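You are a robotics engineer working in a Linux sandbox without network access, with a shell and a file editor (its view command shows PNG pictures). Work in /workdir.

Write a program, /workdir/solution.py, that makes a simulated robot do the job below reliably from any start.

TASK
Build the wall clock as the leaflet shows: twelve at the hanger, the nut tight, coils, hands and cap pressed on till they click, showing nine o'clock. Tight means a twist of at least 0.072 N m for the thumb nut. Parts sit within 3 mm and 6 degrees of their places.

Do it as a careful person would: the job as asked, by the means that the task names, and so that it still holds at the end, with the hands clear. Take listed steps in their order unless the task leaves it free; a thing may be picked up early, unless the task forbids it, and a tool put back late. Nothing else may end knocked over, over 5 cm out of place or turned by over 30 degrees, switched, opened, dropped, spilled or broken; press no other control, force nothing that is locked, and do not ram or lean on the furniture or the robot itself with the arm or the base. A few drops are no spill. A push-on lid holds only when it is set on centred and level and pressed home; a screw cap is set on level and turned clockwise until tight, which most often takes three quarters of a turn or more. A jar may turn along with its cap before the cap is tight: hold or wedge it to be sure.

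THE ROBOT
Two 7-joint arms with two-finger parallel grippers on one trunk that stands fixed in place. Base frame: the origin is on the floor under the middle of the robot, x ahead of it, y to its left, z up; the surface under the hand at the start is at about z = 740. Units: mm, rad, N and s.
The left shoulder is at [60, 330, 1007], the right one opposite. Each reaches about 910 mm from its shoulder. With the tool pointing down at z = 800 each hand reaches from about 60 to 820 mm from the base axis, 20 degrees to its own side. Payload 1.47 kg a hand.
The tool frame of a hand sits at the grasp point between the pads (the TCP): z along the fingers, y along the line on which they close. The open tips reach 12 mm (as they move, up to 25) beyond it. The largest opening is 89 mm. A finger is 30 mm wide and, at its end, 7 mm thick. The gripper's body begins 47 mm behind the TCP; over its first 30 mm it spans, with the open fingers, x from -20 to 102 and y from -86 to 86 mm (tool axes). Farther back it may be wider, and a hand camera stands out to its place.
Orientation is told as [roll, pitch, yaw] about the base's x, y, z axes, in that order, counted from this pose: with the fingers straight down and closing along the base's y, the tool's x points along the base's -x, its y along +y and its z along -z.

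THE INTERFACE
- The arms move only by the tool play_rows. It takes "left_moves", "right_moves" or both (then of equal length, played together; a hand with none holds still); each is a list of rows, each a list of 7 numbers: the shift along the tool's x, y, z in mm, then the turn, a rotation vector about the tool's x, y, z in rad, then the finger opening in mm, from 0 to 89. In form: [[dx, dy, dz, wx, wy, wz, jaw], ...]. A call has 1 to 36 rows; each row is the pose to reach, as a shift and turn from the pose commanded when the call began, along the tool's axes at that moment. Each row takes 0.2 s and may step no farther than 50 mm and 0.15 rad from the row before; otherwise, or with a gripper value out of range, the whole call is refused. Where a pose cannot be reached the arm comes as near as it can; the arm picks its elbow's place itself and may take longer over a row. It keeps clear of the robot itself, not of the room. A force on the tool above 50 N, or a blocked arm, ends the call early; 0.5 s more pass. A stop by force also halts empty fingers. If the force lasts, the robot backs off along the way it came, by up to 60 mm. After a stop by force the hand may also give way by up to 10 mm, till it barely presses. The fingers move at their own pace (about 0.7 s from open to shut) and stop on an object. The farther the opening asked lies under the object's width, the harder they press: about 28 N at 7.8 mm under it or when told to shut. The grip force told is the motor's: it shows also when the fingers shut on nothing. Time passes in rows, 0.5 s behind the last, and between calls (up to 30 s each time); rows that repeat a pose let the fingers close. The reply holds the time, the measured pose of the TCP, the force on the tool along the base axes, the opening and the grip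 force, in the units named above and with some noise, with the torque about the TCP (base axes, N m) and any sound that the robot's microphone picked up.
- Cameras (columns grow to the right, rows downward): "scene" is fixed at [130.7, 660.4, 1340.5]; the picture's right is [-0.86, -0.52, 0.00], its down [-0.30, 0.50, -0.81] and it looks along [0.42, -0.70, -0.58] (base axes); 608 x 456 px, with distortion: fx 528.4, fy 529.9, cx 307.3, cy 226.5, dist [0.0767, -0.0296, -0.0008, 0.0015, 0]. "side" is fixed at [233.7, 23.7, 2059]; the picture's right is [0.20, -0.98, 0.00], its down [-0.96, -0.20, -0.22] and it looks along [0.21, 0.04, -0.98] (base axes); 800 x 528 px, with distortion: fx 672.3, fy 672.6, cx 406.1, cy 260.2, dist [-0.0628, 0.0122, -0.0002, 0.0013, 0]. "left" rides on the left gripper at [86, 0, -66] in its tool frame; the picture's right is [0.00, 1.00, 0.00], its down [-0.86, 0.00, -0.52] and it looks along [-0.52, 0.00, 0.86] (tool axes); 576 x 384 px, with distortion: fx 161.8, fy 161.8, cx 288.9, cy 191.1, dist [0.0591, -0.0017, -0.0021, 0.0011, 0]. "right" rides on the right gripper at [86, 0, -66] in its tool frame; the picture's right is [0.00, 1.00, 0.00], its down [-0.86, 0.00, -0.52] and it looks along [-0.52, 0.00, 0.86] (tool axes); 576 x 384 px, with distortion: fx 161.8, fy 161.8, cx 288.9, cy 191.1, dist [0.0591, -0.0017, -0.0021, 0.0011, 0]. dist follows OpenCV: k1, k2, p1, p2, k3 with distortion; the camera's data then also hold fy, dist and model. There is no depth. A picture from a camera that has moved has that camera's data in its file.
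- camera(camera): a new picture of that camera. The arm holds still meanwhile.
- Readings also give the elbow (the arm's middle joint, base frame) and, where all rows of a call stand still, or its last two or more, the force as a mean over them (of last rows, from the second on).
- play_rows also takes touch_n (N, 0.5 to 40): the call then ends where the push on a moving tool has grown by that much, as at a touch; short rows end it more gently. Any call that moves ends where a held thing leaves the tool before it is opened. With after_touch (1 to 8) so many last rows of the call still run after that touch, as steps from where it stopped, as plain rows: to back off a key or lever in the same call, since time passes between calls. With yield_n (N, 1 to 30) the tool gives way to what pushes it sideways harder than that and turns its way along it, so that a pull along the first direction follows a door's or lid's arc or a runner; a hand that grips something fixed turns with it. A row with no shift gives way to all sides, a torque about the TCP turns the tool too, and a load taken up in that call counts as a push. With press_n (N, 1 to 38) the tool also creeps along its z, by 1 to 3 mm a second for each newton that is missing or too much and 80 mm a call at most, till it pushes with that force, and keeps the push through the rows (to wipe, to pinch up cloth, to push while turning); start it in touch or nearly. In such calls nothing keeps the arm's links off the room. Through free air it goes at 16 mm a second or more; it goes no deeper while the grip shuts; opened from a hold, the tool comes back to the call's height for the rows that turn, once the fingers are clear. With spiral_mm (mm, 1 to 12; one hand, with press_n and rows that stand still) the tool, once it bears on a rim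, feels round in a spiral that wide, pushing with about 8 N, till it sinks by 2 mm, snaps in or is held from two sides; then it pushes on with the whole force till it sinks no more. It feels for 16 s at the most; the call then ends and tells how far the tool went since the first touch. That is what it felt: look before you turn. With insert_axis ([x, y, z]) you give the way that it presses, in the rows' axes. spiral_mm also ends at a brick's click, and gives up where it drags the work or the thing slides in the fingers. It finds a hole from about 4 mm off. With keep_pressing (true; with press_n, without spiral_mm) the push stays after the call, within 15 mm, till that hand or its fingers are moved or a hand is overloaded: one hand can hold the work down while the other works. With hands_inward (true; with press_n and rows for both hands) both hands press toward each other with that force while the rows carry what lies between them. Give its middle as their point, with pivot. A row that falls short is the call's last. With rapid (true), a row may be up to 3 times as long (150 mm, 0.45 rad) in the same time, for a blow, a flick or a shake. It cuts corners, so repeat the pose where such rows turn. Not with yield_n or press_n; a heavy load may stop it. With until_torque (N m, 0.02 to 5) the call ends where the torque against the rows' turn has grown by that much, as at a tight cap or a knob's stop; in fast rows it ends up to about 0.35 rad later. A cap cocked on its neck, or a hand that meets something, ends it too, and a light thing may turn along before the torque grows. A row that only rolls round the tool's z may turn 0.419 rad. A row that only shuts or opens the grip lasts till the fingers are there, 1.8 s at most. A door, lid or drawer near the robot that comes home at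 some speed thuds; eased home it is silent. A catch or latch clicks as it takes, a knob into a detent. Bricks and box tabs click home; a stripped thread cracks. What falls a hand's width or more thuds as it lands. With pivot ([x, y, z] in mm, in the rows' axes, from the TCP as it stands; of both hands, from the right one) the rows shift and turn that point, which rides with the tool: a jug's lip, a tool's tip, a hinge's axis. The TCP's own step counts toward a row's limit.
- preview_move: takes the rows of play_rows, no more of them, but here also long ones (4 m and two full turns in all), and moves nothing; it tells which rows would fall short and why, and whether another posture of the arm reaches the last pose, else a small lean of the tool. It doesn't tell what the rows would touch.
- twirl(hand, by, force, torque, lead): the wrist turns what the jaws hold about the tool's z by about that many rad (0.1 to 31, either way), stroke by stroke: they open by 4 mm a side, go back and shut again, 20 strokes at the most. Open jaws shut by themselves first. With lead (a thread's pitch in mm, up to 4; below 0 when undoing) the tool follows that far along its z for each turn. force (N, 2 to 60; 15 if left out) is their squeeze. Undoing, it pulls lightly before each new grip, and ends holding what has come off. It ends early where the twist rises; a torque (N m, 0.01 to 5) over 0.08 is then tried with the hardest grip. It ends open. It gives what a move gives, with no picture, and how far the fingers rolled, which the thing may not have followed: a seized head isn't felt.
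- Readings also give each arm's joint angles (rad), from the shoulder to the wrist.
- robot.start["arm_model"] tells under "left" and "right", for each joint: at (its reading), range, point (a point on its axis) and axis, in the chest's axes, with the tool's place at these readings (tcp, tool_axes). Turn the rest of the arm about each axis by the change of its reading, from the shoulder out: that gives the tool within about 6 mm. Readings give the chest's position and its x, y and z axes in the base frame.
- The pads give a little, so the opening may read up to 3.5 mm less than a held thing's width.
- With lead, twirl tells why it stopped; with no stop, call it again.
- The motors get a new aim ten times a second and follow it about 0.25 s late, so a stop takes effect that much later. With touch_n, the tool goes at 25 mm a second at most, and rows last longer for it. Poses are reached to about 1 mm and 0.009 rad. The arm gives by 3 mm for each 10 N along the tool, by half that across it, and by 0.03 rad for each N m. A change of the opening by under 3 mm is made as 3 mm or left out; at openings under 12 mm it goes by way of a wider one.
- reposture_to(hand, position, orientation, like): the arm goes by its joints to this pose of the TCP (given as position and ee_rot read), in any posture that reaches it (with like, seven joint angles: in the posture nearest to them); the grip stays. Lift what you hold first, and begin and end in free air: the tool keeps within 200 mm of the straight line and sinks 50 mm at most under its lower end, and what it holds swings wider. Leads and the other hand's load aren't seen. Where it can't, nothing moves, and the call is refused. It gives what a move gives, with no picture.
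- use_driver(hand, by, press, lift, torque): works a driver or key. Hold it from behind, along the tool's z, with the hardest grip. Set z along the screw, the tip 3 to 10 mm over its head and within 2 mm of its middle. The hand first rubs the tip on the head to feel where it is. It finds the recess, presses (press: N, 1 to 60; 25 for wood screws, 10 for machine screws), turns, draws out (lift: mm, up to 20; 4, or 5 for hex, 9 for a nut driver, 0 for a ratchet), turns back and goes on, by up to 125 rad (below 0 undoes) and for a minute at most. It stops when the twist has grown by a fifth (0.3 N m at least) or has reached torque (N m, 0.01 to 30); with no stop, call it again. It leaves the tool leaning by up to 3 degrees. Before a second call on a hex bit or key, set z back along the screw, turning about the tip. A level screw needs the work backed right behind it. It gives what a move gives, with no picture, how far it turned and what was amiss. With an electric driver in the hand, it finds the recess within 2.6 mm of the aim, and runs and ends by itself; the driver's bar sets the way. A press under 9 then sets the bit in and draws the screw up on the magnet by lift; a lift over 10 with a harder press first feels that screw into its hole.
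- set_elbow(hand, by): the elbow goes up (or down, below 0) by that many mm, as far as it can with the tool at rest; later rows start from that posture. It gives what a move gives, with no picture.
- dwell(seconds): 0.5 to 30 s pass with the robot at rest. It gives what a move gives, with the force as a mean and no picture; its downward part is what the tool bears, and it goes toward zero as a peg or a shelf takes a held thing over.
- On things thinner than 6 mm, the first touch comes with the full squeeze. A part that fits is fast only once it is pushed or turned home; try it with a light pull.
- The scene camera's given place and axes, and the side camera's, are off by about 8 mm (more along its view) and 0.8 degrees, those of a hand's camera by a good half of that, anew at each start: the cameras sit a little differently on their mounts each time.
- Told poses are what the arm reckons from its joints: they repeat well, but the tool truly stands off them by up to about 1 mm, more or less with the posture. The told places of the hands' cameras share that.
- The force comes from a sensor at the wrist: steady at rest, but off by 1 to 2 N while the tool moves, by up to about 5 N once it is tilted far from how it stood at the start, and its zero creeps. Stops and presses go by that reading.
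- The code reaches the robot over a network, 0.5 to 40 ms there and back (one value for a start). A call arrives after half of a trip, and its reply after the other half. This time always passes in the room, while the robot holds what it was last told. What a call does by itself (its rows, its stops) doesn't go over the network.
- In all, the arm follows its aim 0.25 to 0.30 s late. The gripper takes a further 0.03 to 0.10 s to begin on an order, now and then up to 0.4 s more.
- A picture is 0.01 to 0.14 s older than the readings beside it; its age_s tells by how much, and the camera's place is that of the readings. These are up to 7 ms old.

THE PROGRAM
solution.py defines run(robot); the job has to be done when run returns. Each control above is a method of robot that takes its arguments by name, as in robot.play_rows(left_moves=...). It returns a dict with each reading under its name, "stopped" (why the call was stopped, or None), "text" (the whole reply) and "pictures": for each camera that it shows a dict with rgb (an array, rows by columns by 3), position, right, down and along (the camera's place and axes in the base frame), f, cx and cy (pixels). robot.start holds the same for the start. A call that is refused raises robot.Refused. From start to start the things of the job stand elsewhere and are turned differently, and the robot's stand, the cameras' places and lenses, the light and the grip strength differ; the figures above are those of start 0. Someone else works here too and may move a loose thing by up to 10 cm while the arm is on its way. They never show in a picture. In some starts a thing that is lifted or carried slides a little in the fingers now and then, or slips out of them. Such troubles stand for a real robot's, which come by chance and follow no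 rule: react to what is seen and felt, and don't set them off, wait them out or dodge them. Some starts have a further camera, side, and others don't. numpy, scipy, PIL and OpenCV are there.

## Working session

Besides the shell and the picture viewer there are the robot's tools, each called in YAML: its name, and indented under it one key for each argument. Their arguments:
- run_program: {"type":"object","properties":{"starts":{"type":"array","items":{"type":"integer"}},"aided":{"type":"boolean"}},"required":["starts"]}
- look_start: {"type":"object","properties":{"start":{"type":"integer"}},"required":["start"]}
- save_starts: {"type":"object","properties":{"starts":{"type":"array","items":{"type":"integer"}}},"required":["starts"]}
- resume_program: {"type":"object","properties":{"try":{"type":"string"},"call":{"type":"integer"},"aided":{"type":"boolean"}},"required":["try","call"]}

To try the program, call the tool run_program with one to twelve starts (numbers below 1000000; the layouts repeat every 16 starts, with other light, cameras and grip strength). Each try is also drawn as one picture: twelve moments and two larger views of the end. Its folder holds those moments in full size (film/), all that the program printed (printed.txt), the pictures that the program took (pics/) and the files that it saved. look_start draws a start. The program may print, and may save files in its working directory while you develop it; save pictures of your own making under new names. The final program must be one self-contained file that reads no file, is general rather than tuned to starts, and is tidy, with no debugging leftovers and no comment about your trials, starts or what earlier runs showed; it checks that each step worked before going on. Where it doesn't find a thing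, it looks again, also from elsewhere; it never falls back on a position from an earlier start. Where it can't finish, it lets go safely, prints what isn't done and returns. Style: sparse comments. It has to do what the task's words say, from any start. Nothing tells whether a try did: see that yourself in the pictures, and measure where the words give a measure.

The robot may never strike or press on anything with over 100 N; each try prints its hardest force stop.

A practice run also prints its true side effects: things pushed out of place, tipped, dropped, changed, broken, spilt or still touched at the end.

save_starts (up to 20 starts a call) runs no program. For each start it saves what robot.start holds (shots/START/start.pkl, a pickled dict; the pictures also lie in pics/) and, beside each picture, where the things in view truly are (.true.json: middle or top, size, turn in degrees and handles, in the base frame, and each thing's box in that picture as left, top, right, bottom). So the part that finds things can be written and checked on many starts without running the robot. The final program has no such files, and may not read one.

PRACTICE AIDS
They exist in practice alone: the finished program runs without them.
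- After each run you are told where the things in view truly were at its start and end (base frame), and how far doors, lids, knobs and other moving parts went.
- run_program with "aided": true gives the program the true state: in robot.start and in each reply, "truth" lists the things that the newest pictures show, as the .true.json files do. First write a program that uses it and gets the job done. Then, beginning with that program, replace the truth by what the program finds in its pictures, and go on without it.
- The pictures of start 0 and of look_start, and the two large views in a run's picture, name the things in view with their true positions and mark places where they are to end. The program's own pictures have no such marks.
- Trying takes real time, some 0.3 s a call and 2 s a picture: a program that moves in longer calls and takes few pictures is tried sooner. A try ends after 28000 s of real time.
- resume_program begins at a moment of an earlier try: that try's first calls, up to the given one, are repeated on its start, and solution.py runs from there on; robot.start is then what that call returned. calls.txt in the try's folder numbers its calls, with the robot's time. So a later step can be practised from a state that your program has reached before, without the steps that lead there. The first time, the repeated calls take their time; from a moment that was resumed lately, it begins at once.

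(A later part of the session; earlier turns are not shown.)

View /workdir/v/a.png

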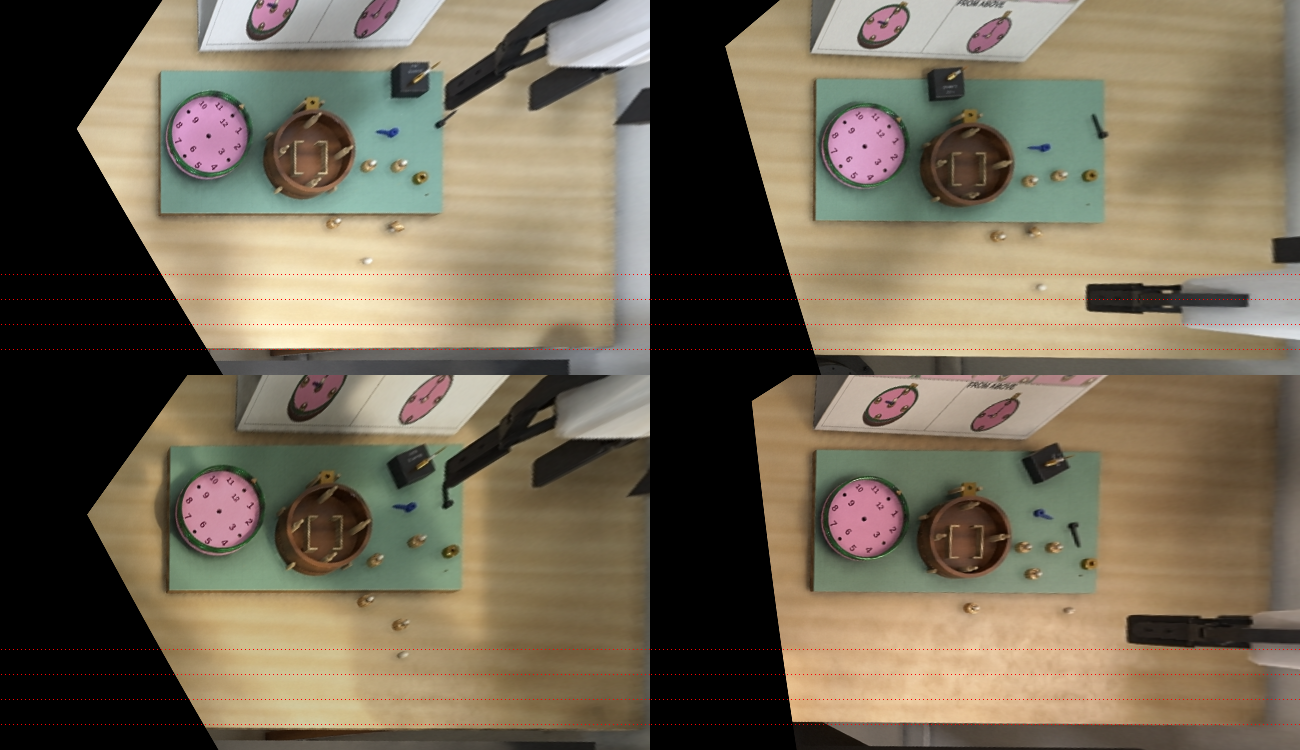

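```bash
cd /workdir && ls && wc -l p*.py && grep -n "PARKED" p*.py && grep -n "11.9\|9 < height" p*.py
```

```text
__pycache__
ba.py
cal0.pkl
cal0.py
cal1.pkl
cal1.py
cal2.py
clean.py
core.py
dev2.py
devlog.py
e.py
e1.py
e2.py
e3.py
e4.py
e5.py
ev.sh
f1.py
film.py
fix1.py
fix2.py
fix3.py
fix4.py
fix5.py
fix6.py
h.py
kin.py
lay.py
lg.sh
lib0.py
mk.sh
mounts.pkl
o1.txt
o2.txt
old1
p1_base.py
p2_shapes.py
p3_view.py
p4_arm.py
p5_find.py
p6_bench.py
p6_read.py
p7_job.py
pics
runs
s1.py
s10.py
s11.py
s12.py
s13.py
s14.py
s15.py
s16.py
s17.py
s18.py
s19.py
s2.py
s20.py
s21.py
s22.py
s23.py
s24.py
s25.py
s26.py
s27.py
s28.py
s29.py
s3.py
s30.py
s4.py
s5.py
s6.py
s7.py
s8.py
s9.py
shots
solution.py
start0
sub.py
t2.py
t3.py
tools.py
v
x1.py
  113 p1_base.py
  168 p2_shapes.py
  170 p3_view.py
  152 p4_arm.py
  270 p5_find.py
  277 p6_bench.py
  153 p6_read.py
  462 p7_job.py
 1765 total
p7_job.py:3:PARKED = {"left": vec(300, 380, 1000), "right": vec(260, -430, 1000)}
p7_job.py:27:        arm.travel(PARKED[arm.side], tool_axes(0), self.bench.peaks())
p7_job.py:54:            arm.reposture(PARKED[arm.side], tool_axes(0), arm.chain.posture(PARKED[arm.side], tool_axes(0)))
p2_shapes.py:153:    "coil": [Tube(10.4, 0, 8, 3.0), Ball(4.5, 11.9)],
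p5_find.py:149:        pearl = body.world(11.9 * UP)
p7_job.py:168:        if not 9 < height < 15:
p7_job.py:170:        return next(pose for pose in poses if (pose.tilt < LEVEL) == (height < 11.9))
```

```bash
cd /workdir && cat p7_job.py
```

```text
PARKED = {"left": vec(300, 380, 1000), "right": vec(260, -430, 1000)}
OVERVIEW = ((610, 260), (610, 20), (490, -130), (470, 90), (490, 330))
SURVEY = {"right": ((-145, -330), (-5, -200), (35, -330)), "left": ((5, 90), (-205, -20), (-205, -220), (100, -60))}
FARTHER_SURVEY = {"right": ((-250, -420), (-60, -120)), "left": ((-190, 190), (60, 260), (-150, 400), (50, 420))}
# Over the face's underside: where a part's foot ends, and how much higher it may stand once it has found its post.
SEATS = {"coil": (4, 3.0), "nut": (4, 6.8), "hour": (13, 3.0), "minute": (20.5, 3.5), "cap": (28.4, 2.5)}
# For a push with the finger tips: their opening, and the height of the part.
PUSHES = {"coil": (2, 16.4), "hour": (7.5, 6.8), "minute": (5.5, 6.7), "cap": (2, 11.5)}
SHAFT_PLACE = (CASE_FLOOR - FACE_SEAT) * UP


class Job:
    def __init__(self, robot):
        self.robot, self.bench = robot, Bench()
        self.left, self.right = Arm(robot, "left"), Arm(robot, "right")
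        self.busy, self.offered, self.nut_top, self.misses = None, False, UP, []

    def go(self, arm, p, axes, jaw=None):
        if self.busy not in (None, arm):
            self.park(self.busy)
        self.busy = arm
        arm.travel(p, axes, self.bench.peaks(), jaw)

    def park(self, arm):
        arm.travel(PARKED[arm.side], tool_axes(0), self.bench.peaks())

    def nearer(self, place):
        left, right = (apart(place, arm.shoulder) for arm in (self.left, self.right))
        return self.left if left < max(700, right + 20) else self.right

    def look_around(self, arm, target, count, offset=0.0, farther=1.0):
        outward = bearing(target - arm.shoulder)
        sides = outward + (np.arange(count) + 0.5 + offset) * 2 * math.pi / count - math.pi
        poses = [pose for pose in (self.bench.vantage(arm, target, side, farther) for side in sides) if pose]
        poses.sort(key=lambda pose: wrap(bearing(pose[1][:, 0]) - outward), reverse=wrap(bearing(arm.axes[:, 0]) - outward) > 0)
        views = []
        for p, axes in poses if len(poses) > 1 else ():
            self.go(arm, p, axes, 89)
            views.append(arm.look())
        return views

    def look_down(self, arm, eye, azimuth, tilt=0.0):
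        for turn in (0, 30, -30, 60, -60, 100, -100):
            axes = tool_axes(azimuth + rad(turn), tilt)
            if arm.chain.posture(eye - axes @ LENS_PLACE, axes) is not None:
                self.go(arm, eye - axes @ LENS_PLACE, axes, 89)
                return [arm.look()]
        return []

    def prepare(self):
        for arm in (self.right, self.left):
            arm.reposture(PARKED[arm.side], tool_axes(0), arm.chain.posture(PARKED[arm.side], tool_axes(0)))
        views = self.overview()
        for arm, aside in ((self.right, -440), (self.left, 380)):
            self.go(arm, vec(500, self.bench.board.p[1] + aside, 830), tool_axes(0), 89)
            arm.finger_views = [arm.look()]
            arm.grip(30)
            arm.finger_views.append(arm.look())
            arm.grip(89)
            arm.mount = calibrate(arm.mount, arm.finger_views)
        for view in views:
            view.set_mount(self.left.mount)
        read_overview(self.bench, views)
        self.sight_face(recalibrate=True)
        self.survey()
        return True

    def overview(self, least=2, ignored=()):
        views = []
        for count, (x, y) in enumerate(OVERVIEW, 1):
            views += self.look_down(self.left, vec(x, y, 1080), 0, rad(35))
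            if count >= least and read_overview(self.bench, views, ignored):
                return views
        raise Trouble("the work board, the case or the face isn't in sight")

    def survey(self, wide=False):
        views = []
        for arm in (self.left, self.right) if self.busy is self.left else (self.right, self.left):
            for x, y in SURVEY[arm.side] + FARTHER_SURVEY[arm.side] * wide:
                views += self.look_down(arm, self.bench.board.world(vec(x, y, 200)), rad(70 if arm is self.left else -80))
        read_survey(self.bench, views)

    def confirm(self, body, least):
        if body.score < least:
            self.overview()
            raise Trouble(f"the {NAMES[body.kind]} isn't where it was seen")

    def sight_face(self, recalibrate=False):
        arm, face = self.left, self.bench.face
        views = self.look_around(arm, face.world(4 * UP), 4, farther=1.25)
        dial = find_dial(face, views) if views else Body("dial", face.p)
        self.confirm(dial, 0.28)
        if recalibrate and dial.tilt < rad(3):
            level = min((TABLE, BOARD_TOP, BOARD_TOP + NEST_PLACE[2]), key=lambda level: abs(level - dial.p[2]))
            dial = Body("dial", vec(*dial.p[:2], level), spin(UP * dial.yaw))
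            arm.mount = calibrate(arm.mount, arm.finger_views, dial, views)
            fit(dial, views, (1.5, 1, 0.8))
        face.p, face.axes = dial.p, dial.axes

    def sight_case(self):
        case, others = self.bench.case, [self.bench.movement] if self.bench.movement else []
        views = self.look_around(self.left, case.p + 20 * UP, 4, farther=1.15)
        self.confirm(fit(slide(case, views, grid(8, 1), others), views, freedom=FLAT, others=others), 0.2)
        return views

    def sight_post(self, pin):
        """Measures where the clock stands, from around one of its pins or else its shaft."""
        clock = self.bench.face
        views = self.look_around(self.left, clock.world(22 * UP if pin is None else pin + 8 * UP), 3)
        self.confirm(fit(slide(clock, views, grid(5, 1)), views, (2.5, 1.5, 1), FLAT), 0.2)
        return Body("shaft", clock.world(SHAFT_PLACE)) if pin is None else Body("pin", clock.world(pin)), views

    def leads(self, kind, sweep):
        """Places where such a part may lie; those that have led to nothing come last."""
        if kind == "movement":
            return [self.bench.movement.middle] if self.bench.movement else []

        def doubt(spot):
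            return spot.unlike[kind] + 2 * sum(missed == kind and apart(spot.p, place) < 15 for missed, place in self.misses)

        likely = sorted((spot for spot in self.bench.spots if spot.unlike[kind] < 4 + 1.5 * sweep), key=doubt)
        return [spot.p for spot in likely[:1 + 2 * sweep]]

    def find(self, kind):
        for sweep in range(4):
            if sweep and kind == "movement":
                self.overview(len(OVERVIEW), [place for missed, place in self.misses if missed == kind and sweep == 2])
            elif sweep:
                self.survey(wide=sweep > 1)
            for place in self.leads(kind, sweep):
                body = self.examine(kind, place)
                if body:
                    return body
                self.misses.append((kind, place))
        raise Unfinished(f"no {NAMES[kind]} was found")

    def examine(self, kind, place):
        bench, arm, views = self.bench, self.nearer(place), []
        for count, offset, sure in ((4, 0.0, 1.0 if kind == "cap" else 0.46), (3, 0.2, 0.0)):
            target = vec(*place[:2], bench.level_at(place) + 5)
            views += self.look_around(arm, target, count, offset, 1.3 if kind == "movement" else 1.0)
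            if views and kind != "movement":
                place = update_spots(bench, views, kind, place)
            if not views or place is None:
                return None
            poses = identify(bench, kind, place, views)
            if poses and poses[0].score > sure:
                if kind == "movement":
                    bench.movement = poses[0]
                return self.feel_cap(poses) if kind == "cap" and poses[0].tilt < rad(100) else poses[0]
        return None

    def feel_cap(self, poses):
        """A cap that lies aslant looks much like an upright one, but stands higher."""
        plan = plan_feeling(self.bench, (self.left, self.right), poses[0])
        if not plan:
            return poses[0]
        arm, places, axes = plan
        self.go(arm, places[0] + 20 * UP, axes, 4)
        heights = []
        for place in places:
            arm.move(place + 20 * UP, step=10)
            heights.append(arm.lower(place - 2 * UP, 17, 2.5))
            arm.move(place + 20 * UP, step=6)
        height = heights[0] - heights[1]
        if not 9 < height < 15:
            raise Trouble("the cap isn't felt where it was seen")
        return next(pose for pose in poses if (pose.tilt < LEVEL) == (height < 11.9))

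    def seize(self, arm, body, p, axes, jaw, width):
        """Comes down on the part, looking once more that it is still there, and shuts the fingers."""
        closing, name = axes[:, 1], NAMES[body.kind]
        rise = unit(UP - closing * closing[2])
        self.go(arm, p + (36 if body.kind == "movement" else 24) * rise, axes, jaw)
        check = fit(body.copy(), [arm.look()], (2, 1.2, 0.8), SHIFTS[:2])
        if check.score < (0.1 if body.kind == "cap" else 0.2) or np.linalg.norm(check.p - body.p) > 2.5:
            raise Trouble(f"the {name} has moved")
        if arm.lower(p) > 2.5:
            self.misses.append((body.kind, body.middle))
            raise Trouble(f"something is in the way of the fingers at the {name}")
        if arm.stopped:
            arm.move(arm.p + 0.7 * rise)
        arm.grip(0)
        if abs(arm.width - width) > 2.5:
            arm.grip(jaw)
            raise Trouble(f"the grip missed the {name}")
        arm.held, arm.held_width = body.within(arm.p, arm.axes), arm.width
        return rise

    def grasp(self, arm, grasp):
        rise = self.seize(arm, grasp.body, grasp.p, grasp.axes, grasp.jaw, grasp.width)
        arm.held.p[1] -= arm.held.world(grip_of(grasp.body)[1])[1]
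        self.bench.spots = self.bench.other_spots(grasp.body)
        if grasp.body is self.bench.movement:
            self.bench.movement = None
        return rise

    def take(self, arm, grasp):
        rise = self.grasp(arm, grasp)
        arm.move(arm.aim + 20 * rise, step=8)

    def release(self, arm, opening=6.0):
        body, arm.held = arm.carried, None
        arm.grip(arm.width + opening)
        arm.move(arm.aim + 45 * UP, step=12)
        return body

    def nest(self, yaw):
        return Body("dial", self.bench.board.world(NEST_PLACE), spin(UP * yaw))

    def lay_down(self, arm):
        bench, kind = self.bench, arm.held.kind
        if kind == "dial":
            pose = tool_for(arm.held, self.nest(arm.carried.yaw))
        else:
            pose = plan_laying(bench, arm, bench.stages((self.left, arm), {"movement": 42, "minute": 30, "hour": 22}.get(kind, 12)))
        if pose is None:
            raise Unfinished(f"there is no room to lay down the {NAMES[kind]}")
        self.go(arm, pose[0] + 26 * UP, pose[1])
        arm.lower(pose[0] - 0.5 * UP, 16, 3)
        self.expect(self.release(arm, 10))

    def expect(self, body):
        """Notes about where a part that has left the fingers lies."""
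        bench, place = self.bench, vec(*body.middle[:2], self.bench.level_at(body.middle))
        if body.kind == "dial":
            bench.face = Body("face", body.p, body.axes)
        elif body.kind == "movement":
            bench.movement = rough_movement(place)
        else:
            bench.spots.append(Spot(place, LOOKS[body.kind]))
        if body.kind == "nut":
            self.nut_top = body.axes[:, 2]

    def roll(self, cap, arm, line, axes):
        self.go(arm, line[0] + 14 * UP, axes, 4)
        down, up = (np.outer(heights, UP) for heights in ((10, 7, 5, 3.5, 2, 1, 0), (0, 1, 2, 4, 8, 16, 30)))
        arm.play([(p, axes) for p in (*(line[0] + down), *line, *(line[-1] + up))], touch_n=14.0)
        self.bench.spots = self.bench.other_spots(cap)
        self.expect(Body("cap", line.mean(0) + (line[-1] - line[0]) / 4))

    def fetch(self, kind, goals, body=None):
        """Ends with the part upright in the left hand, after laying it over and nearer as often as need be."""
        for _ in range(7):
            body = body or self.find(kind)
            body = topped(body, self.nut_top) if kind == "nut" else body
            grasp = plan_fitting(self.bench, self.left, body, goals)
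            if grasp:
                return self.take(self.left, grasp)
            rolling = kind == "cap" and body.tilt > LEVEL and plan_rolling(self.bench, (self.left, self.right), body)
            if rolling:
                self.roll(body, *rolling)
            else:
                self.ferry(body)
            body = None
        raise Trouble(f"the {NAMES[kind]} won't lie upright")

    def ferry(self, body):
        arm, grasp = plan_ferry(self.bench, (self.left, self.right), body)
        if not grasp:
            self.misses.append((body.kind, body.middle))
            raise Trouble(f"the fingers can't get at the {NAMES[body.kind]}")
        self.take(arm, grasp)
        self.lay_down(arm)

    def hover(self, goal, height):
        """Brings the held part over its place and makes sure of how it lies in the fingers."""
        arm, self.offered = self.left, True
        p, axes = tool_for(arm.held, goal)
        self.go(arm, p + height * UP, axes)
        arm.held = held_as_seen(arm.carried, arm.look()).within(arm.p, arm.axes)
        p, axes = tool_for(arm.held, goal)
        arm.move(p + height * UP, axes)
        return p

    def ease_in(self, p, play, slow):
        """Lowers the held part; where it stands on the top of its post, it feels round lightly till it slips on."""
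        arm = self.left
        for radius in (1.0, 1.0, 2.0, 2.0, None):
            if arm.lower(p - 1.5 * UP, slow, 3.0) - 1.5 < play:
                return
            if radius:
                level = vec(*p[:2], arm.p[2])
                rows = [level + radius * share * heading(18 * share) for share in np.sqrt(np.linspace(0, 1, 33))] + [level] * 2
                arm.play([(row, arm.aim_axes) for row in rows], press_n=3.0)
                p = vec(*arm.p[:2], p[2])
        raise Trouble(f"the {NAMES[arm.held.kind]} doesn't go on")

    def fit_movement(self):
        bench, views = self.bench, self.sight_case()
        goal = Body("movement", bench.case.p + CASE_FLOOR * UP, bench.case.axes)
        if bench.movement_in:
            bench.movement = seen = fit(goal.copy(), views, others=[bench.case])
            if seen.score > 0.3 and np.linalg.norm(seen.p - goal.p) < 2.5 and seen.tilt < rad(3):
                return True
            bench.movement_in = False
            self.overview()
        self.fetch("movement", [goal])
        self.ease_in(self.hover(goal, 26), 2.0, 20)
        self.release(self.left, 10)
        bench.movement, bench.movement_in = goal, True
        return False

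    def carry_face(self, goal):
        arm, face = self.left, self.bench.face
        self.seize(arm, Body("dial", face.p, face.axes), *plan_pinch(self.bench, arm, goal), 26, 8)
        arm.move(arm.aim + 40 * UP, step=8)
        self.ease_in(self.hover(goal, 46), 2.5, 18)
        self.expect(self.release(arm, 10))

    def fit_face(self):
        bench = self.bench
        self.sight_face()
        face, seat = bench.face, bench.case.p + FACE_SEAT * UP
        if apart(face.p, seat) > 165:
            if not self.offered or self.fit_movement():
                self.carry_face(Body("dial", vec(*bench.movement.p[:2], seat[2]), bench.case.axes))
            return False
        level = abs(face.p[2] - seat[2]) < 2 and face.tilt < rad(1.5)
        if not (level and apart(face.p, seat) < 5 and abs(wrap(face.yaw - bench.case.yaw)) < rad(6)):
            self.carry_face(self.nest(face.yaw))
            return False
        posts = [Body("pin", pin) for pin in PINS] + [Body("shaft", SHAFT_PLACE)]
        bench.face = Body("face", vec(*face.p[:2], seat[2]), spin(UP * face.yaw), face.solids + posts)
        bench.movement, bench.face_on = None, True
        return True

    def fit_small(self, kind, pin=None):
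        bench, arm, clock = self.bench, self.left, self.bench.face
        post, views = self.sight_post(pin)
        level = clock.p[2] + SEATS[kind][0]
        mounted = on_post(kind, vec(*post.p[:2], level), views, clock) if self.offered else None
        if not mounted:
            arm.fastened = False
            fit(slide(post, views, grid(1.5, 0.25), [clock]), views, (1.2, 0.8, 0.8), SHIFTS[:2], [clock])
        seat = vec(*(mounted or post).p[:2], level)
        yaws = clock.yaw + (vec(POINTING[kind]) if kind in POINTING else np.radians(np.arange(0, 360, 15)))
        goals = [Body(kind, seat, spin(UP * yaw)) for yaw in yaws]
        if arm.fastened and (kind not in POINTING or abs(wrap(mounted.yaw - yaws[0])) < rad(3.5)):
            clock.solids = clock.solids + [Body(kind, seat, mounted.axes).within(clock.p, clock.axes)]
            bench.spots = bench.other_spots(mounted)
            return True
        if mounted and (arm.fastened or kind == "nut" and self.nut_top[2] > 0):
            self.turn_in_place(mounted, goals)
        else:
            self.fetch(kind, goals, mounted)
            self.put_on(goals, (9.6 if pin is not None else 32.4) - SEATS[kind][0])
        return False

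    def put_on(self, goals, post_height):
        arm, kind = self.left, self.left.held.kind
        goal = seat_for(self.bench, arm, arm.held, goals)
        if goal is None:
            raise Trouble(f"the {NAMES[kind]} lies awkwardly in the fingers")
        p = self.hover(goal, post_height + 8)
        self.ease_in(p, SEATS[kind][1], 40)
        if kind == "nut" and arm.p[2] - p[2] < 2.5:
            arm.held = topped(arm.carried, -UP).within(arm.p, arm.axes)
            raise Trouble("the nut slides over the thread, so it is upside down")
        if kind == "nut":
            return self.screw_down(p)
        for force in (22.0, 28.0):
            if not arm.fastened:
                arm.press(force)
        self.release(arm)
        if not arm.fastened:
            self.push_home(goal)

    def push_home(self, goal):
        arm, (jaw, height) = self.left, PUSHES[goal.kind]
        p = goal.p + (height + tip_depth(jaw)) * UP
        arm.move(p + 20 * UP, jaw=jaw, step=10, hold=4)
        if arm.lower(p - UP, 10) < 5.5:
            arm.press(30.0)
        arm.move(arm.aim + 40 * UP, step=12)

    def screw_down(self, seated):
        arm = self.left
        axes, arm.held = arm.aim_axes, None
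        for _ in range(6):
            arm.read(self.robot.twirl(hand=arm.side, by=12.0, force=20.0, torque=0.1, lead=0.8))
            arm.jaw = arm.width
            if arm.fastened:
                break
            arm.move(vec(*seated[:2], max(seated[2], arm.p[2])), axes, step=2)
        self.nut_top = UP if arm.fastened else -UP
        arm.move(arm.aim + 45 * UP, step=12)

    def turn_in_place(self, mounted, goals):
        """Tightens a nut that sits loose on the thread, or sets a clock hand that has clicked on askew."""
        arm, grasp = self.left, plan_fitting(self.bench, self.left, mounted, goals)
        if not grasp:
            raise Trouble(f"the fingers can't get at the {NAMES[mounted.kind]}")
        self.grasp(arm, grasp)
        if mounted.kind == "nut":
            return self.screw_down(tool_for(arm.held, Body("nut", goals[0].p, mounted.axes))[0])
        arm.move(*tool_for(arm.held, Body(mounted.kind, arm.carried.p, goals[0].axes)), hold=2, until_torque=0.3)
        self.release(arm)

    def recover(self):
        """Lays down what is still held, notes where a lost part fell, and lifts the hand clear."""
        arm, held = self.busy, self.busy and self.busy.held
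        if held:
            arm.held = None
            arm.grip(0)
            peaks = self.bench.peaks()
            at_post = (peaks[apart(peaks, arm.p) < 25, 2] > arm.p[2] - 26).any()
            if not arm.fastened and arm.width > (arm.held_width - 2.5 if at_post else 1.2):
                arm.held, arm.held_width = held, arm.width
            else:
                self.expect(held.riding(arm.p, arm.axes))
                arm.grip(arm.width + 8)
        if arm and arm.aim[2] < 880:
            arm.move(arm.aim + 40 * UP, step=10)
        if held and arm.held:
            self.lay_down(arm)
        elif held and held.kind in ("dial", "movement"):
            self.overview(len(OVERVIEW))

    def attempt(self, step, *arguments):
        """A step looks whether its part is in place, and tries to put it there if not."""
        self.offered = self.left.fastened = troubled = False
        self.left.balked, self.right.balked = [], []
        for _ in range(14):
            try:
                if troubled:
                    self.recover()
                troubled = False
                if step(*arguments):
                    return
            except (Trouble, self.robot.Refused) as trouble:
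                print("Once more, as", trouble)
                troubled = True
        raise Unfinished("it went wrong too often")

    def finish(self):
        for arm in (self.left, self.right):
            if arm.held:
                arm.held = None
                arm.lower(vec(*arm.aim[:2], TABLE + 20), 60, 3)
                arm.grip(arm.width + 10)
                arm.move(arm.aim + 45 * UP, step=12)
        if self.busy:
            with contextlib.suppress(Trouble, self.robot.Refused):
                self.park(self.busy)


def run(robot):
    job = Job(robot)
    steps = [("finding the parts", job.prepare), ("movement", job.fit_movement), ("face", job.fit_face)]
    steps += [("coil", job.fit_small, "coil", pin) for pin in PINS]
    steps += [(NAMES[kind], job.fit_small, kind) for kind in ("nut", "hour", "minute", "cap")]
    try:
        while steps:
            job.attempt(*steps[0][1:])
            steps.pop(0)
        print("The clock is built.")
    except Unfinished as reason:
        print(f"Stopped, as {reason}. Not done:", ", ".join(step[0] for step in steps))
    job.finish()
```

```bash
cd /workdir && cat p4_arm.py && cat p6_bench.py
```

```text
TABLE, BOARD_TOP, LOOSE_TOP, SHAFT_TOP = 740.0, 752.0, 770.0, 809.0
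NAMES = {"movement": "movement", "case": "case", "face": "face", "dial": "face", "coil": "coil", "nut": "nut",
         "hour": "hour hand", "minute": "minute hand", "cap": "cap"}


class Trouble(Exception):
    """A step went wrong in a way that another attempt may mend."""


class Unfinished(Exception):
    """The job can't go on."""


class Arm:
    def __init__(self, robot, side):
        self.robot, self.side = robot, side
        self.chain = Chain(robot.start, side)
        self.shoulder = self.chain.points[0]
        self.mount, self.finger_views, self.balked = np.zeros(6), [], []
        self.jaw, self.held, self.held_width, self.fastened = 89.0, None, 0.0, False
        self.read(robot.start)

    def listen(self, text):
        """A part snaps as it goes home and pops as it comes off again."""
        home, off = max(text.rfind("snap"), text.rfind("rose to the torque")), text.rfind("pop")
        if home != off:
            self.fastened = home > off

    def read(self, reply, path=None):
        """Takes in a reply. Rows count from the commanded pose, so that is tracked beside the reached one."""
        self.stopped, text = reply.get("stopped"), reply.get("text", "")
        self.listen(text)
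        self.p = np.array(reply[self.side + "_position"], float)
        self.axes = Rotation.from_euler("xyz", reply[self.side + "_ee_rot"]).as_matrix() @ DOWN
        self.width = reply[self.side + "_gripper_width"]
        self.force = np.array(reply[self.side + "_force"], float)
        self.q = np.array(reply[self.side + "_joint angles"], float)
        aim = None
        if path and "out of reach" not in text and "now the measured" not in text:
            aim = path[-1]
            if self.stopped:
                fine = [pose for a, b in zip(path, path[1:]) for pose in straight(a, b, 0.25)]
                aim = min(fine, key=lambda pose: np.linalg.norm(pose[0] - self.p))
        if aim is None or np.linalg.norm(aim[0] - self.p) > 2.5:
            self.aim, self.aim_axes, self.doubt = self.p, self.axes, 1.0
        elif np.linalg.norm(aim[0] - path[0][0]) > 0.3 or len(path) == 1:
            share = self.doubt / (self.doubt + 1)
            self.aim = aim[0] + share * (self.p - aim[0])
            self.aim_axes = spin(share * spin_of(self.axes @ aim[1].T)) @ aim[1]
            self.doubt = share + 0.03
        else:
            self.aim, self.aim_axes = aim
        if self.held and (self.width < self.held_width - 2.5 or "left the tool" in text):
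            raise Trouble(f"the {NAMES[self.held.kind]} slipped in the fingers")
        return text

    def play(self, poses, jaw=None, **options):
        self.jaw = self.jaw if jaw is None else float(np.clip(jaw, 0, 89))
        rows = [[*map(float, self.aim_axes.T @ (p - self.aim)), *map(float, spin_of(self.aim_axes.T @ axes)), self.jaw]
                for p, axes in poses]
        path = None if "press_n" in options else [(self.aim, self.aim_axes)] + poses
        self.read(self.robot.play_rows(**{self.side + "_moves": rows}, **options), path)

    def follow(self, poses, jaw=None, **options):
        while poses:
            turns = [np.linalg.norm(spin_of(self.aim_axes.T @ axes)) for _, axes in poses[:36]]
            count = next((k for k, turn in enumerate(turns) if turn > 2.8), len(turns))
            self.play(poses[:count], jaw, **options)
            if self.stopped or count == len(poses):
                return
            poses = straight((self.aim, self.aim_axes), poses[count]) + poses[count + 1:]

    def move(self, p=None, axes=None, jaw=None, step=40.0, hold=0, **options):
        goal = (self.aim if p is None else p, self.aim_axes if axes is None else axes)
        self.follow(straight((self.aim, self.aim_axes), goal, step) + [goal] * hold, jaw, **options)

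    def lower(self, p, slow=8.0, touch=4.0, step=1.2):
        """Goes straight to p, the last stretch slowly, unless something is touched; tells how far short it ended."""
        start, way = (self.aim, self.aim_axes), p - self.aim
        near = (p - way * min(1, slow / (np.linalg.norm(way) + 1e-9)), self.aim_axes)
        self.follow(straight(start, near, 4.5) + straight(near, (p, self.aim_axes), step), touch_n=touch)
        return self.p[2] - p[2]

    def press(self, force):
        """Pushes down and eases off in steps, aiming a little toward the shoulder because the loaded arm stretches out."""
        way = self.aim_axes.T @ unit(0.36 * unit((self.shoulder - self.p) * vec(1, 1, 0)) - UP)
        for push in (force, 9.0, 2.0):
            self.move(hold=5, press_n=push, insert_axis=way.tolist())

    def grip(self, jaw):
        self.move(jaw=jaw, hold=2)

    @property
    def carried(self):
        return self.held.riding(self.p, self.axes)

    def perch(self, p, axes, height):
        """A reachable pose above the given one, drawn toward the shoulder where need be."""
        inward = unit((self.shoulder - p) * vec(1, 1, 0))
        for back in (0, 10, 20, 40, 70, 110, -30, -60):
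            high = vec(p[0], p[1], max(p[2], height)) + back * inward
            q = self.chain.posture(high, axes)
            if q is not None:
                return high, q
        return vec(p[0], p[1], max(p[2], height)), self.q

    def travel(self, p, axes, peaks, jaw=None):
        """Up, over by the joints so that the wrist never turns through its stop, and down; a load is kept low."""
        slant = math.acos(np.clip(-max(axes[2, 2], self.axes[2, 2]), -1, 1))
        spread, floor, hang, step = math.inf, SHAFT_TOP, 36.0, 40.0
        if self.held:
            skin = self.held.skin()
            extent = np.linalg.norm(skin[:, :2], axis=1).max()
            floor, step = LOOSE_TOP, 20.0
            hang = max(25, skin[:, 2].max()) + 8 + extent * (0.15 + math.sin(slant))
            spread = 55 + extent if slant < rad(20) else spread

        def level(place):
            return peaks[apart(peaks, place) < spread, 2].max(initial=floor) + hang + 25 * (slant > rad(36))

        first, q0 = self.perch(self.aim, self.aim_axes, level(self.aim))
        last, q1 = self.perch(p, axes, level(p))
        if abs(self.q[2]) > 0.45 or np.abs(self.q - q0)[[0, 4, 6]].max() > 0.9:
            self.move(first, step=20)
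            first = first + 50 * UP
            self.reposture(first, self.aim_axes, q0)
        poses = straight((self.aim, self.aim_axes), (first, self.aim_axes), 20)
        count = max(np.abs(q1 - q0).max() / 0.4, np.linalg.norm(last - first) / (step - 2))
        for share in np.linspace(0, 1, 2 + int(count))[1:-1]:
            points, _, tool = self.chain.forward(q0 + share * (q1 - q0))
            poses += straight(poses[-1], (vec(*points[7, :2], max(points[7, 2], level(points[7]))), tool), step)
        poses += straight(poses[-1], (last, axes), step) + [(last, axes)]
        self.follow(poses + straight(poses[-1], (p, axes), 20) + [(p, axes)] * 2, jaw)
        if not self.stopped and 2.5 < np.linalg.norm(self.p - p) < 25:
            self.move(p, axes, step=10, touch_n=6.0)
        if np.linalg.norm(self.p - p) > 25:
            self.balked.append(q1)
        if np.linalg.norm(self.p - p) > 4:
            raise Trouble(f"the {self.side} arm stopped short")

    def reposture(self, p, axes, q):
        angles = Rotation.from_matrix(axes @ DOWN).as_euler("xyz")
        reply = self.robot.reposture_to(hand=self.side, position=p.tolist(), orientation=angles.tolist(), like=q.tolist())
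        self.doubt = 0.2
        self.read(reply, [(p, axes)])

    def look(self):
        reply = self.robot.camera(camera=self.side)
        self.listen(reply.get("text", ""))
        return View(reply["pictures"][self.side], self.p, self.axes, self.width, self.mount)


CASE_FLOOR, FACE_SEAT = 8.0, 24.0
CASE_PLACE, NEST_PLACE = vec(-35, 0, 0), vec(0, 195, 10)
STANDS = ([box((x - 5, x + 5), (143, 247), (0, 10), 50) for x in (-40, 40)] + [Tube(76, 0, CASE_FLOOR, at=CASE_PLACE[:2])]
          + [Tube(7, 0, high, at=(x, side * y)) for x, y, high in ((-100.5, 51.5, 17), (7, 71.5, 17), (57, 17, 26)) for side in (1, -1)])
BACKDROP = [box((0, 500), (-700, 700), (-100, 700), 999)]
SIDE_WALL = [box((-700, 700), (-900, -610), (-20, 900), 999)]


def hand_points(jaw, closed, spare):
    """Points on the gripper in its tool frame, and the room that each needs."""
    half, tip = jaw / 2, tip_depth(closed)
    blocks = [((-15, 15), (half, half + 7 + spare), (tip - 11, tip), 5, 1.0),
              ((-15, 15), (half, half + 14), (tip - 40, tip - 13), 10, 2 + spare / 2),
              ((-18, 18), (half, half + 25), (-47, tip - 40), 15, 6),
              ((-20, 20), (0, 86), (-77, -47), 15, 8),
              ((35, 102), (0, 30), (-85, -47), 17, 8),
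              ((0, 0), (0, 0), (-250, -100), 38, 50)]
    rows = []
    for *spans, gap, need in blocks:
        ticks = [np.linspace(low, high, 1 + math.ceil((high - low) / gap)) for low, high in spans]
        rows += [(x, side * y, z, need) for x in ticks[0] for y in ticks[1] for z in ticks[2] for side in (1, -1)]
    rows = np.array(rows)
    return rows[:, :3], rows[:, 3]


class Bench:
    """What is known to stand on the table."""

    def __init__(self):
        self.board = self.case = self.face = self.movement = None
        self.movement_in = self.face_on = False
        self.spots = []

    def level_at(self, points):
        on_board = self.board.distance(points * vec(1, 1, 0) + (BOARD_TOP - 6) * UP) < 0
        inside = FACE_SEAT + 4 if self.face_on else CASE_FLOOR
        return np.where(apart(points, self.case.p) < 78, BOARD_TOP + inside, np.where(on_board, BOARD_TOP, TABLE))

    def surroundings(self):
        board = self.board
        leaflet = Body("leaflet", board.world(vec(182, 0, -12)), board.axes @ spin([0, rad(28), 0]), BACKDROP)
        return [Body("stands", board.p, board.axes, STANDS + SIDE_WALL), leaflet]

    def big_things(self):
        return [thing for thing in (self.case, self.face, self.movement) if thing]

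    def screens(self, place):
        """What may hide a part at this place from a camera."""
        return [self.board] + [thing for thing in (self.case, self.face) if apart(thing.p, place) < 130]

    def peaks(self):
        return np.vstack([np.zeros((0, 3))] + [thing.skin() for thing in self.big_things()])

    def other_spots(self, body):
        return [spot for spot in self.spots if not body or body.distance(spot.p + np.outer((4, 16, 28), UP)).min() > 7]

    def support(self, points, things=None):
        """The distance from each point to the table, the board and what is fixed there, and to these things."""
        room = points[:, 2] - TABLE
        for body in (self.board, *self.surroundings()):
            room = np.minimum(room, body.distance(points))
        for body in (self.case, self.face) if things is None else things:
            near = np.linalg.norm(points - body.p, axis=-1) < (80 if body.kind == "spot" else 170)
            if near.any():
                room[near] = np.minimum(room[near], body.distance(points[near]))
        return room

    def room(self, points, without=None):
        return self.support(points, [thing for thing in self.big_things() if thing is not without] + self.other_spots(without))

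    def hand_fits(self, p, axes, jaw, closed, spare, without=None, margin=0.0):
        points, needs = hand_points(jaw, closed, spare)
        return bool((self.room(p + points @ axes.T, without) >= needs + margin).all())

    def arm_fits(self, arm, p, axes):
        q = arm.chain.posture(p, axes)
        if q is None or arm.chain.posture(p + 45 * UP, axes) is None or any(np.abs(q - bad).max() < 0.35 for bad in arm.balked):
            return False
        joints = arm.chain.forward(q)[0]
        links = joints[4] + np.linspace(0, 1, 4)[:, None] * (joints[3] - joints[4])
        return self.room(links).min() > 68

    def vantage(self, arm, target, azimuth, farther=1.0):
        """A pose whose camera looks at the target from that side, as low and near as the room allows."""
        sight = spin([0, rad(-10), 0]) @ LENS_AXES[:, 2]
        choices = [tool_axes(azimuth + rad(turn), rad(tilt)) for turn in range(0, 360, 15) for tilt in (-25, -12, 0, 15, 30)]
        for slant, distance in ((48, 105), (38, 125), (45, 160), (22, 135), (25, 175), (40, 220), (10, 200)):
            way = leaning(azimuth, rad(slant))[:, 2]
            for axes in sorted(choices, key=lambda axes: axes @ sight @ way):
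                if axes @ sight @ way > -math.cos(rad(27)):
                    break
                p = target + farther * distance * way - axes @ LENS_PLACE
                if self.hand_fits(p - 10 * UP, axes, 89, arm.jaw, 4, margin=8) and self.arm_fits(arm, p, axes):
                    return p, axes
        return None

    def stages(self, arms, size):
        """Free places where a part can be laid down and taken again, the best first."""
        local = vec(*[(x, y, 0) for x in range(-230, 111, 15) for y in range(-280, 101, 15)])
        rim = np.minimum(140 - np.abs(local[:, 0]), 280 - np.abs(local[:, 1]))
        places = self.board.world(local)
        places[:, 2] = self.level_at(places)
        things = self.big_things() + self.surroundings() + self.spots
        free = np.min([apart(places, self.case.p) - 90] + [body.distance(places + 3 * UP) for body in things], 0)
        reach = np.array([apart(places, arm.shoulder) for arm in arms])
        usable = (np.minimum(free, np.abs(rim)) > size + 4) & (reach.min(0) > 330) & (reach.max(0) < 690)
        merit = (np.minimum(free, size + 35) + np.minimum(np.abs(rim), size + 20) - 15 * (rim < 0)
                 - 0.4 * np.maximum(reach.max(0) - 640, 0) - 0.03 * apart(places, arms[-1].p))
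        chosen = []
        for place in places[usable][np.argsort(-merit[usable])]:
            if all(apart(place, other) > 28 for other in chosen):
                chosen.append(place)
        return chosen[:8]


# The width between the pads, the point of the part that lies between them, and how far the tips reach below it.
GRIPS = {"movement": (8.0, vec(0, 0, 23.5), 5.5), "coil": (21.0, vec(0, 0, 4), 1.0), "nut": (21.6, vec(0, 0, 3.8), 2.0),
         "hour": (13.8, vec(0, 0, 3.4), 1.4), "minute": (11.8, vec(0, 0, 3.4), 1.0), "cap": (12.8, vec(0, 0, 5), 3.4)}
BOX_GRIP = (55.5, vec(-8, 0, 7.5), 3.0)
LAY_TILTS = np.radians(np.arange(-30, 71, 5))
LAY_UPS = np.array([tool_axes(0, tilt)[2] for tilt in LAY_TILTS])


def grip_of(body):
    """The movement is taken by its bushing, unless it has fallen over."""
    return BOX_GRIP if body.kind == "movement" and body.tilt > rad(45) else GRIPS[body.kind]


class Grasp:
    def __init__(self, body, axes, across, depth, spare):
        self.width, point, _ = grip_of(body)
        self.body, self.axes, self.spare, self.jaw = body, axes, spare, self.width + 6 + 1.5 * spare
        self.p = body.world(point) - axes @ vec(across, 0, tip_depth(self.width) - depth)
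        self.held = body.within(self.p, axes)

    def fits(self, bench):
        clear = self.held.distance(hand_points(self.jaw, self.width, 0)[0]).min() > 0.8
        return clear and bench.hand_fits(self.p, self.axes, self.jaw, self.width, self.spare, self.body)


def tool_for(held, goal):
    """The tool's pose that brings the held part to the goal's."""
    tool = goal.axes @ held.axes.T
    return goal.p - tool @ held.p, tool


def closing_lines(body):
    flat = [heading(rad(angle)) for angle in range(0, 180, 15)]
    if grip_of(body) is BOX_GRIP:
        lines = list(body.axes.T[:2])
    elif body.kind in POINTING:
        lines = [body.axes[:, 1]]
        if 0.15 < abs(lines[0][2]) < 0.55:
            lines.append(unit(lines[0] * vec(1, 1, 0)))
    elif body.tilt < LEVEL or body.tilt > math.pi - LEVEL:
        lines = flat
    else:
        lines = [spin(body.axes[:, 2] * rad(turn)) @ unit(np.cross(body.axes[:, 2], UP)) for turn in (0, 20, -20, 40, -40)]
        lines += flat[::2] if body.kind == "cap" else []
    return lines + [-one for one in lines]


def pitched(closing, tilt):
    down = unit(closing * closing[2] - UP)
    return np.c_[np.cross(closing, down), closing, down] @ spin([0, tilt, 0])


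def lay_costs(held, width):
    """For each tilt of the tool: how badly the part would be laid down, and how far it would fall."""
    corners = vec((15, 0, tip_depth(width)), (-15, 0, tip_depth(width)))
    lean = np.degrees(np.arccos(np.clip(LAY_UPS @ held.axes[:, 2], -1, 1)))
    fall = np.maximum((held.skin() @ LAY_UPS.T).min(0) - (corners @ LAY_UPS.T).min(0) + 1.2, 0)
    too_far = np.maximum(fall - (4 if held.kind == "cap" else 8), 0)
    return lean + 30 * (lean > 35) + 1.5 * fall + 20 * too_far + 0.1 * np.abs(np.degrees(LAY_TILTS)), fall


def plan_fitting(bench, arm, body, goals):
    """An upright grasp with which the arm can take the part and bring it to one of the goals."""
    if body.tilt > LEVEL:
        return None
    outward, pointing = bearing(body.p - arm.shoulder), 3 * (body.kind in POINTING)
    choices = [pitched(closing, 0) for closing in closing_lines(body)]
    choices.sort(key=lambda axes: abs(wrap(bearing(axes[:, 0]) - outward)) - pointing * axes[:, 0] @ body.axes[:, 0])
    choices = [axes for axes in choices if bench.arm_fits(arm, Grasp(body, axes, 0, 2, 1).p, axes)]
    acrosses = {"nut": (0,), "coil": (8.5, -8.5)}.get(body.kind, (0, 7.5, -7.5))
    for spare, across, axes in itertools.product((4, 1), acrosses, choices):
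        squared = Body(body.kind, body.p, spin(UP * bearing(axes[:, 0]))) if body.kind in ROUND else body
        grasp = Grasp(squared, axes, across, grip_of(body)[2], spare)
        if grasp.fits(bench) and seat_for(bench, arm, grasp.held, goals, body):
            return grasp
    return None


def seat_for(bench, arm, held, goals, without=None):
    """Of the poses in which the part may end, the one that is handiest for the arm."""
    poses = [(*tool_for(held, goal), goal) for goal in goals]
    poses.sort(key=lambda pose: abs(wrap(bearing(pose[1][:, 0]) - bearing(pose[0] - arm.shoulder))))
    width = GRIPS[held.kind][0]
    for p, axes, goal in poses:
        if bench.hand_fits(p, axes, width + 6, width, 0, without, -0.5) and bench.arm_fits(arm, p, axes):
            return goal
    return None


def plan_ferry(bench, arms, body):
    """The arm and grasp that take the part up so that it can be laid down as upright as possible."""
    options = []
    for closing, tilt in itertools.product(closing_lines(body), (0, 15, -15, 30, -30, 45, 60, 70)):
        axes, askew = pitched(closing, rad(tilt)), math.degrees(math.asin(abs(closing[2])))
        able = [arm for arm in arms if askew < 45 and bench.arm_fits(arm, Grasp(body, axes, 0, -2, 1).p, axes)]
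        for arm, across, depth in itertools.product(able, (0, 4, -4, 7, -7, 10, -10, 11.5, -11.5), (0.5, 2, 3.5, 5, 7, 9)):
            grasp = Grasp(body, axes, across, depth, 1)
            cost = lay_costs(grasp.held, grasp.width)[0].min() + 0.15 * abs(tilt) + 0.4 * askew + 0.3 * abs(across)
            cost += 5 * (arm.side == "right") - depth + 5 * max(0, 3.5 - min(depth, 15 - abs(across)))
            options += [(cost, arm, axes, across, depth, 4), (cost + 8, arm, axes, across, depth, 1)]
    for _, arm, *choice in sorted(options, key=lambda option: option[0]):
        grasp = Grasp(body, *choice)
        if grasp.fits(bench):
            return arm, grasp
    return None, None


def plan_laying(bench, arm, stages):
    """The tool's pose that lays the held part on a free place."""
    held, width = arm.held, arm.held_width
    costs, falls = lay_costs(held, width)
    for k in np.argsort(costs):
        for stage, turn in itertools.product(stages, (0, 30, -30, 60, -60, 90, -90, 120, -120, 150, -150)):
            axes = tool_axes(bearing(stage - arm.shoulder) + rad(turn), LAY_TILTS[k])
            p = stage - axes @ held.middle
            p[2] = stage[2] + falls[k] - (held.skin() @ axes[2]).min()
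            if bench.hand_fits(p, axes, width + 12, width, 3) and bench.arm_fits(arm, p, axes):
                return p, axes
    return None


def plan_feeling(bench, arms, cap):
    """The arm, and the poses in which its shut finger tips would touch the ground under the cap and beside it."""
    level = bench.level_at(cap.middle)
    under = vec(*cap.middle[:2], level + tip_depth(4))
    for arm, turn, side in itertools.product(arms, (0, 45, -45, 90, -90, 135, -135), (1, -1)):
        axes = tool_axes(bearing(under - arm.shoulder) + rad(turn))
        beside = under + 26 * side * axes[:, 1]
        if (bench.level_at(beside + grid(12, 6)) == level).all() and all(
                bench.hand_fits(p, axes, 4, 4, 2, cap) and bench.arm_fits(arm, p, axes) for p in (under + 10 * UP, beside + 1.5 * UP)):
            return arm, (under, beside), axes
    return None


def plan_rolling(bench, arms, cap):
    """The arm, and the line along which its finger tips roll the round cap over onto its foot."""
    way, length, level = unit(cap.axes[:, 2] * vec(-1, -1, 0)), 6.3 * cap.tilt, bench.level_at(cap.middle)
    track = vec(*cap.middle[:2], level + 12) + np.linspace(0, length + 8, 6)[:, None] * way
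    if (bench.level_at(track[:, None] + grid(3, 3)) != level).any() or bench.room(track, cap).min() < 7:
        return None
    start = vec(*(cap.middle - way * length / 2)[:2], level + 9 + tip_depth(4))
    line = start + np.linspace(0, 2 * length, 17)[:, None] * way
    for arm, side in itertools.product(arms, (1, -1)):
        axes = tool_axes(bearing(side * way))
        if all(bench.hand_fits(p, axes, 4, 4, 1, cap) and bench.arm_fits(arm, p, axes) for p in line[::4]):
            return arm, line, axes
    return None


def plan_pinch(bench, arm, goal):
    """A pinch on the face's rim that the arm can make where the face lies and where it is to go."""
    face = bench.face
    for angle, side in itertools.product((90, 70, 110, 45, 135, -90, -70, -110, -45, -135, 180, 0), (1, -1)):
        outward = face.axes @ heading(rad(angle))
        axes = np.c_[side * np.cross(outward, face.axes[:, 2]), -side * outward, -face.axes[:, 2]]
        p = face.p + 76 * outward + (5.2 + tip_depth(8)) * face.axes[:, 2]
        poses = (p, axes), tool_for(face.within(p, axes), goal)
        if all(bench.hand_fits(*pose, 26, 8, 1, face) and bench.arm_fits(arm, *pose) for pose in poses):
            return p, axes
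    raise Trouble("the fingers can't get at the face")
```

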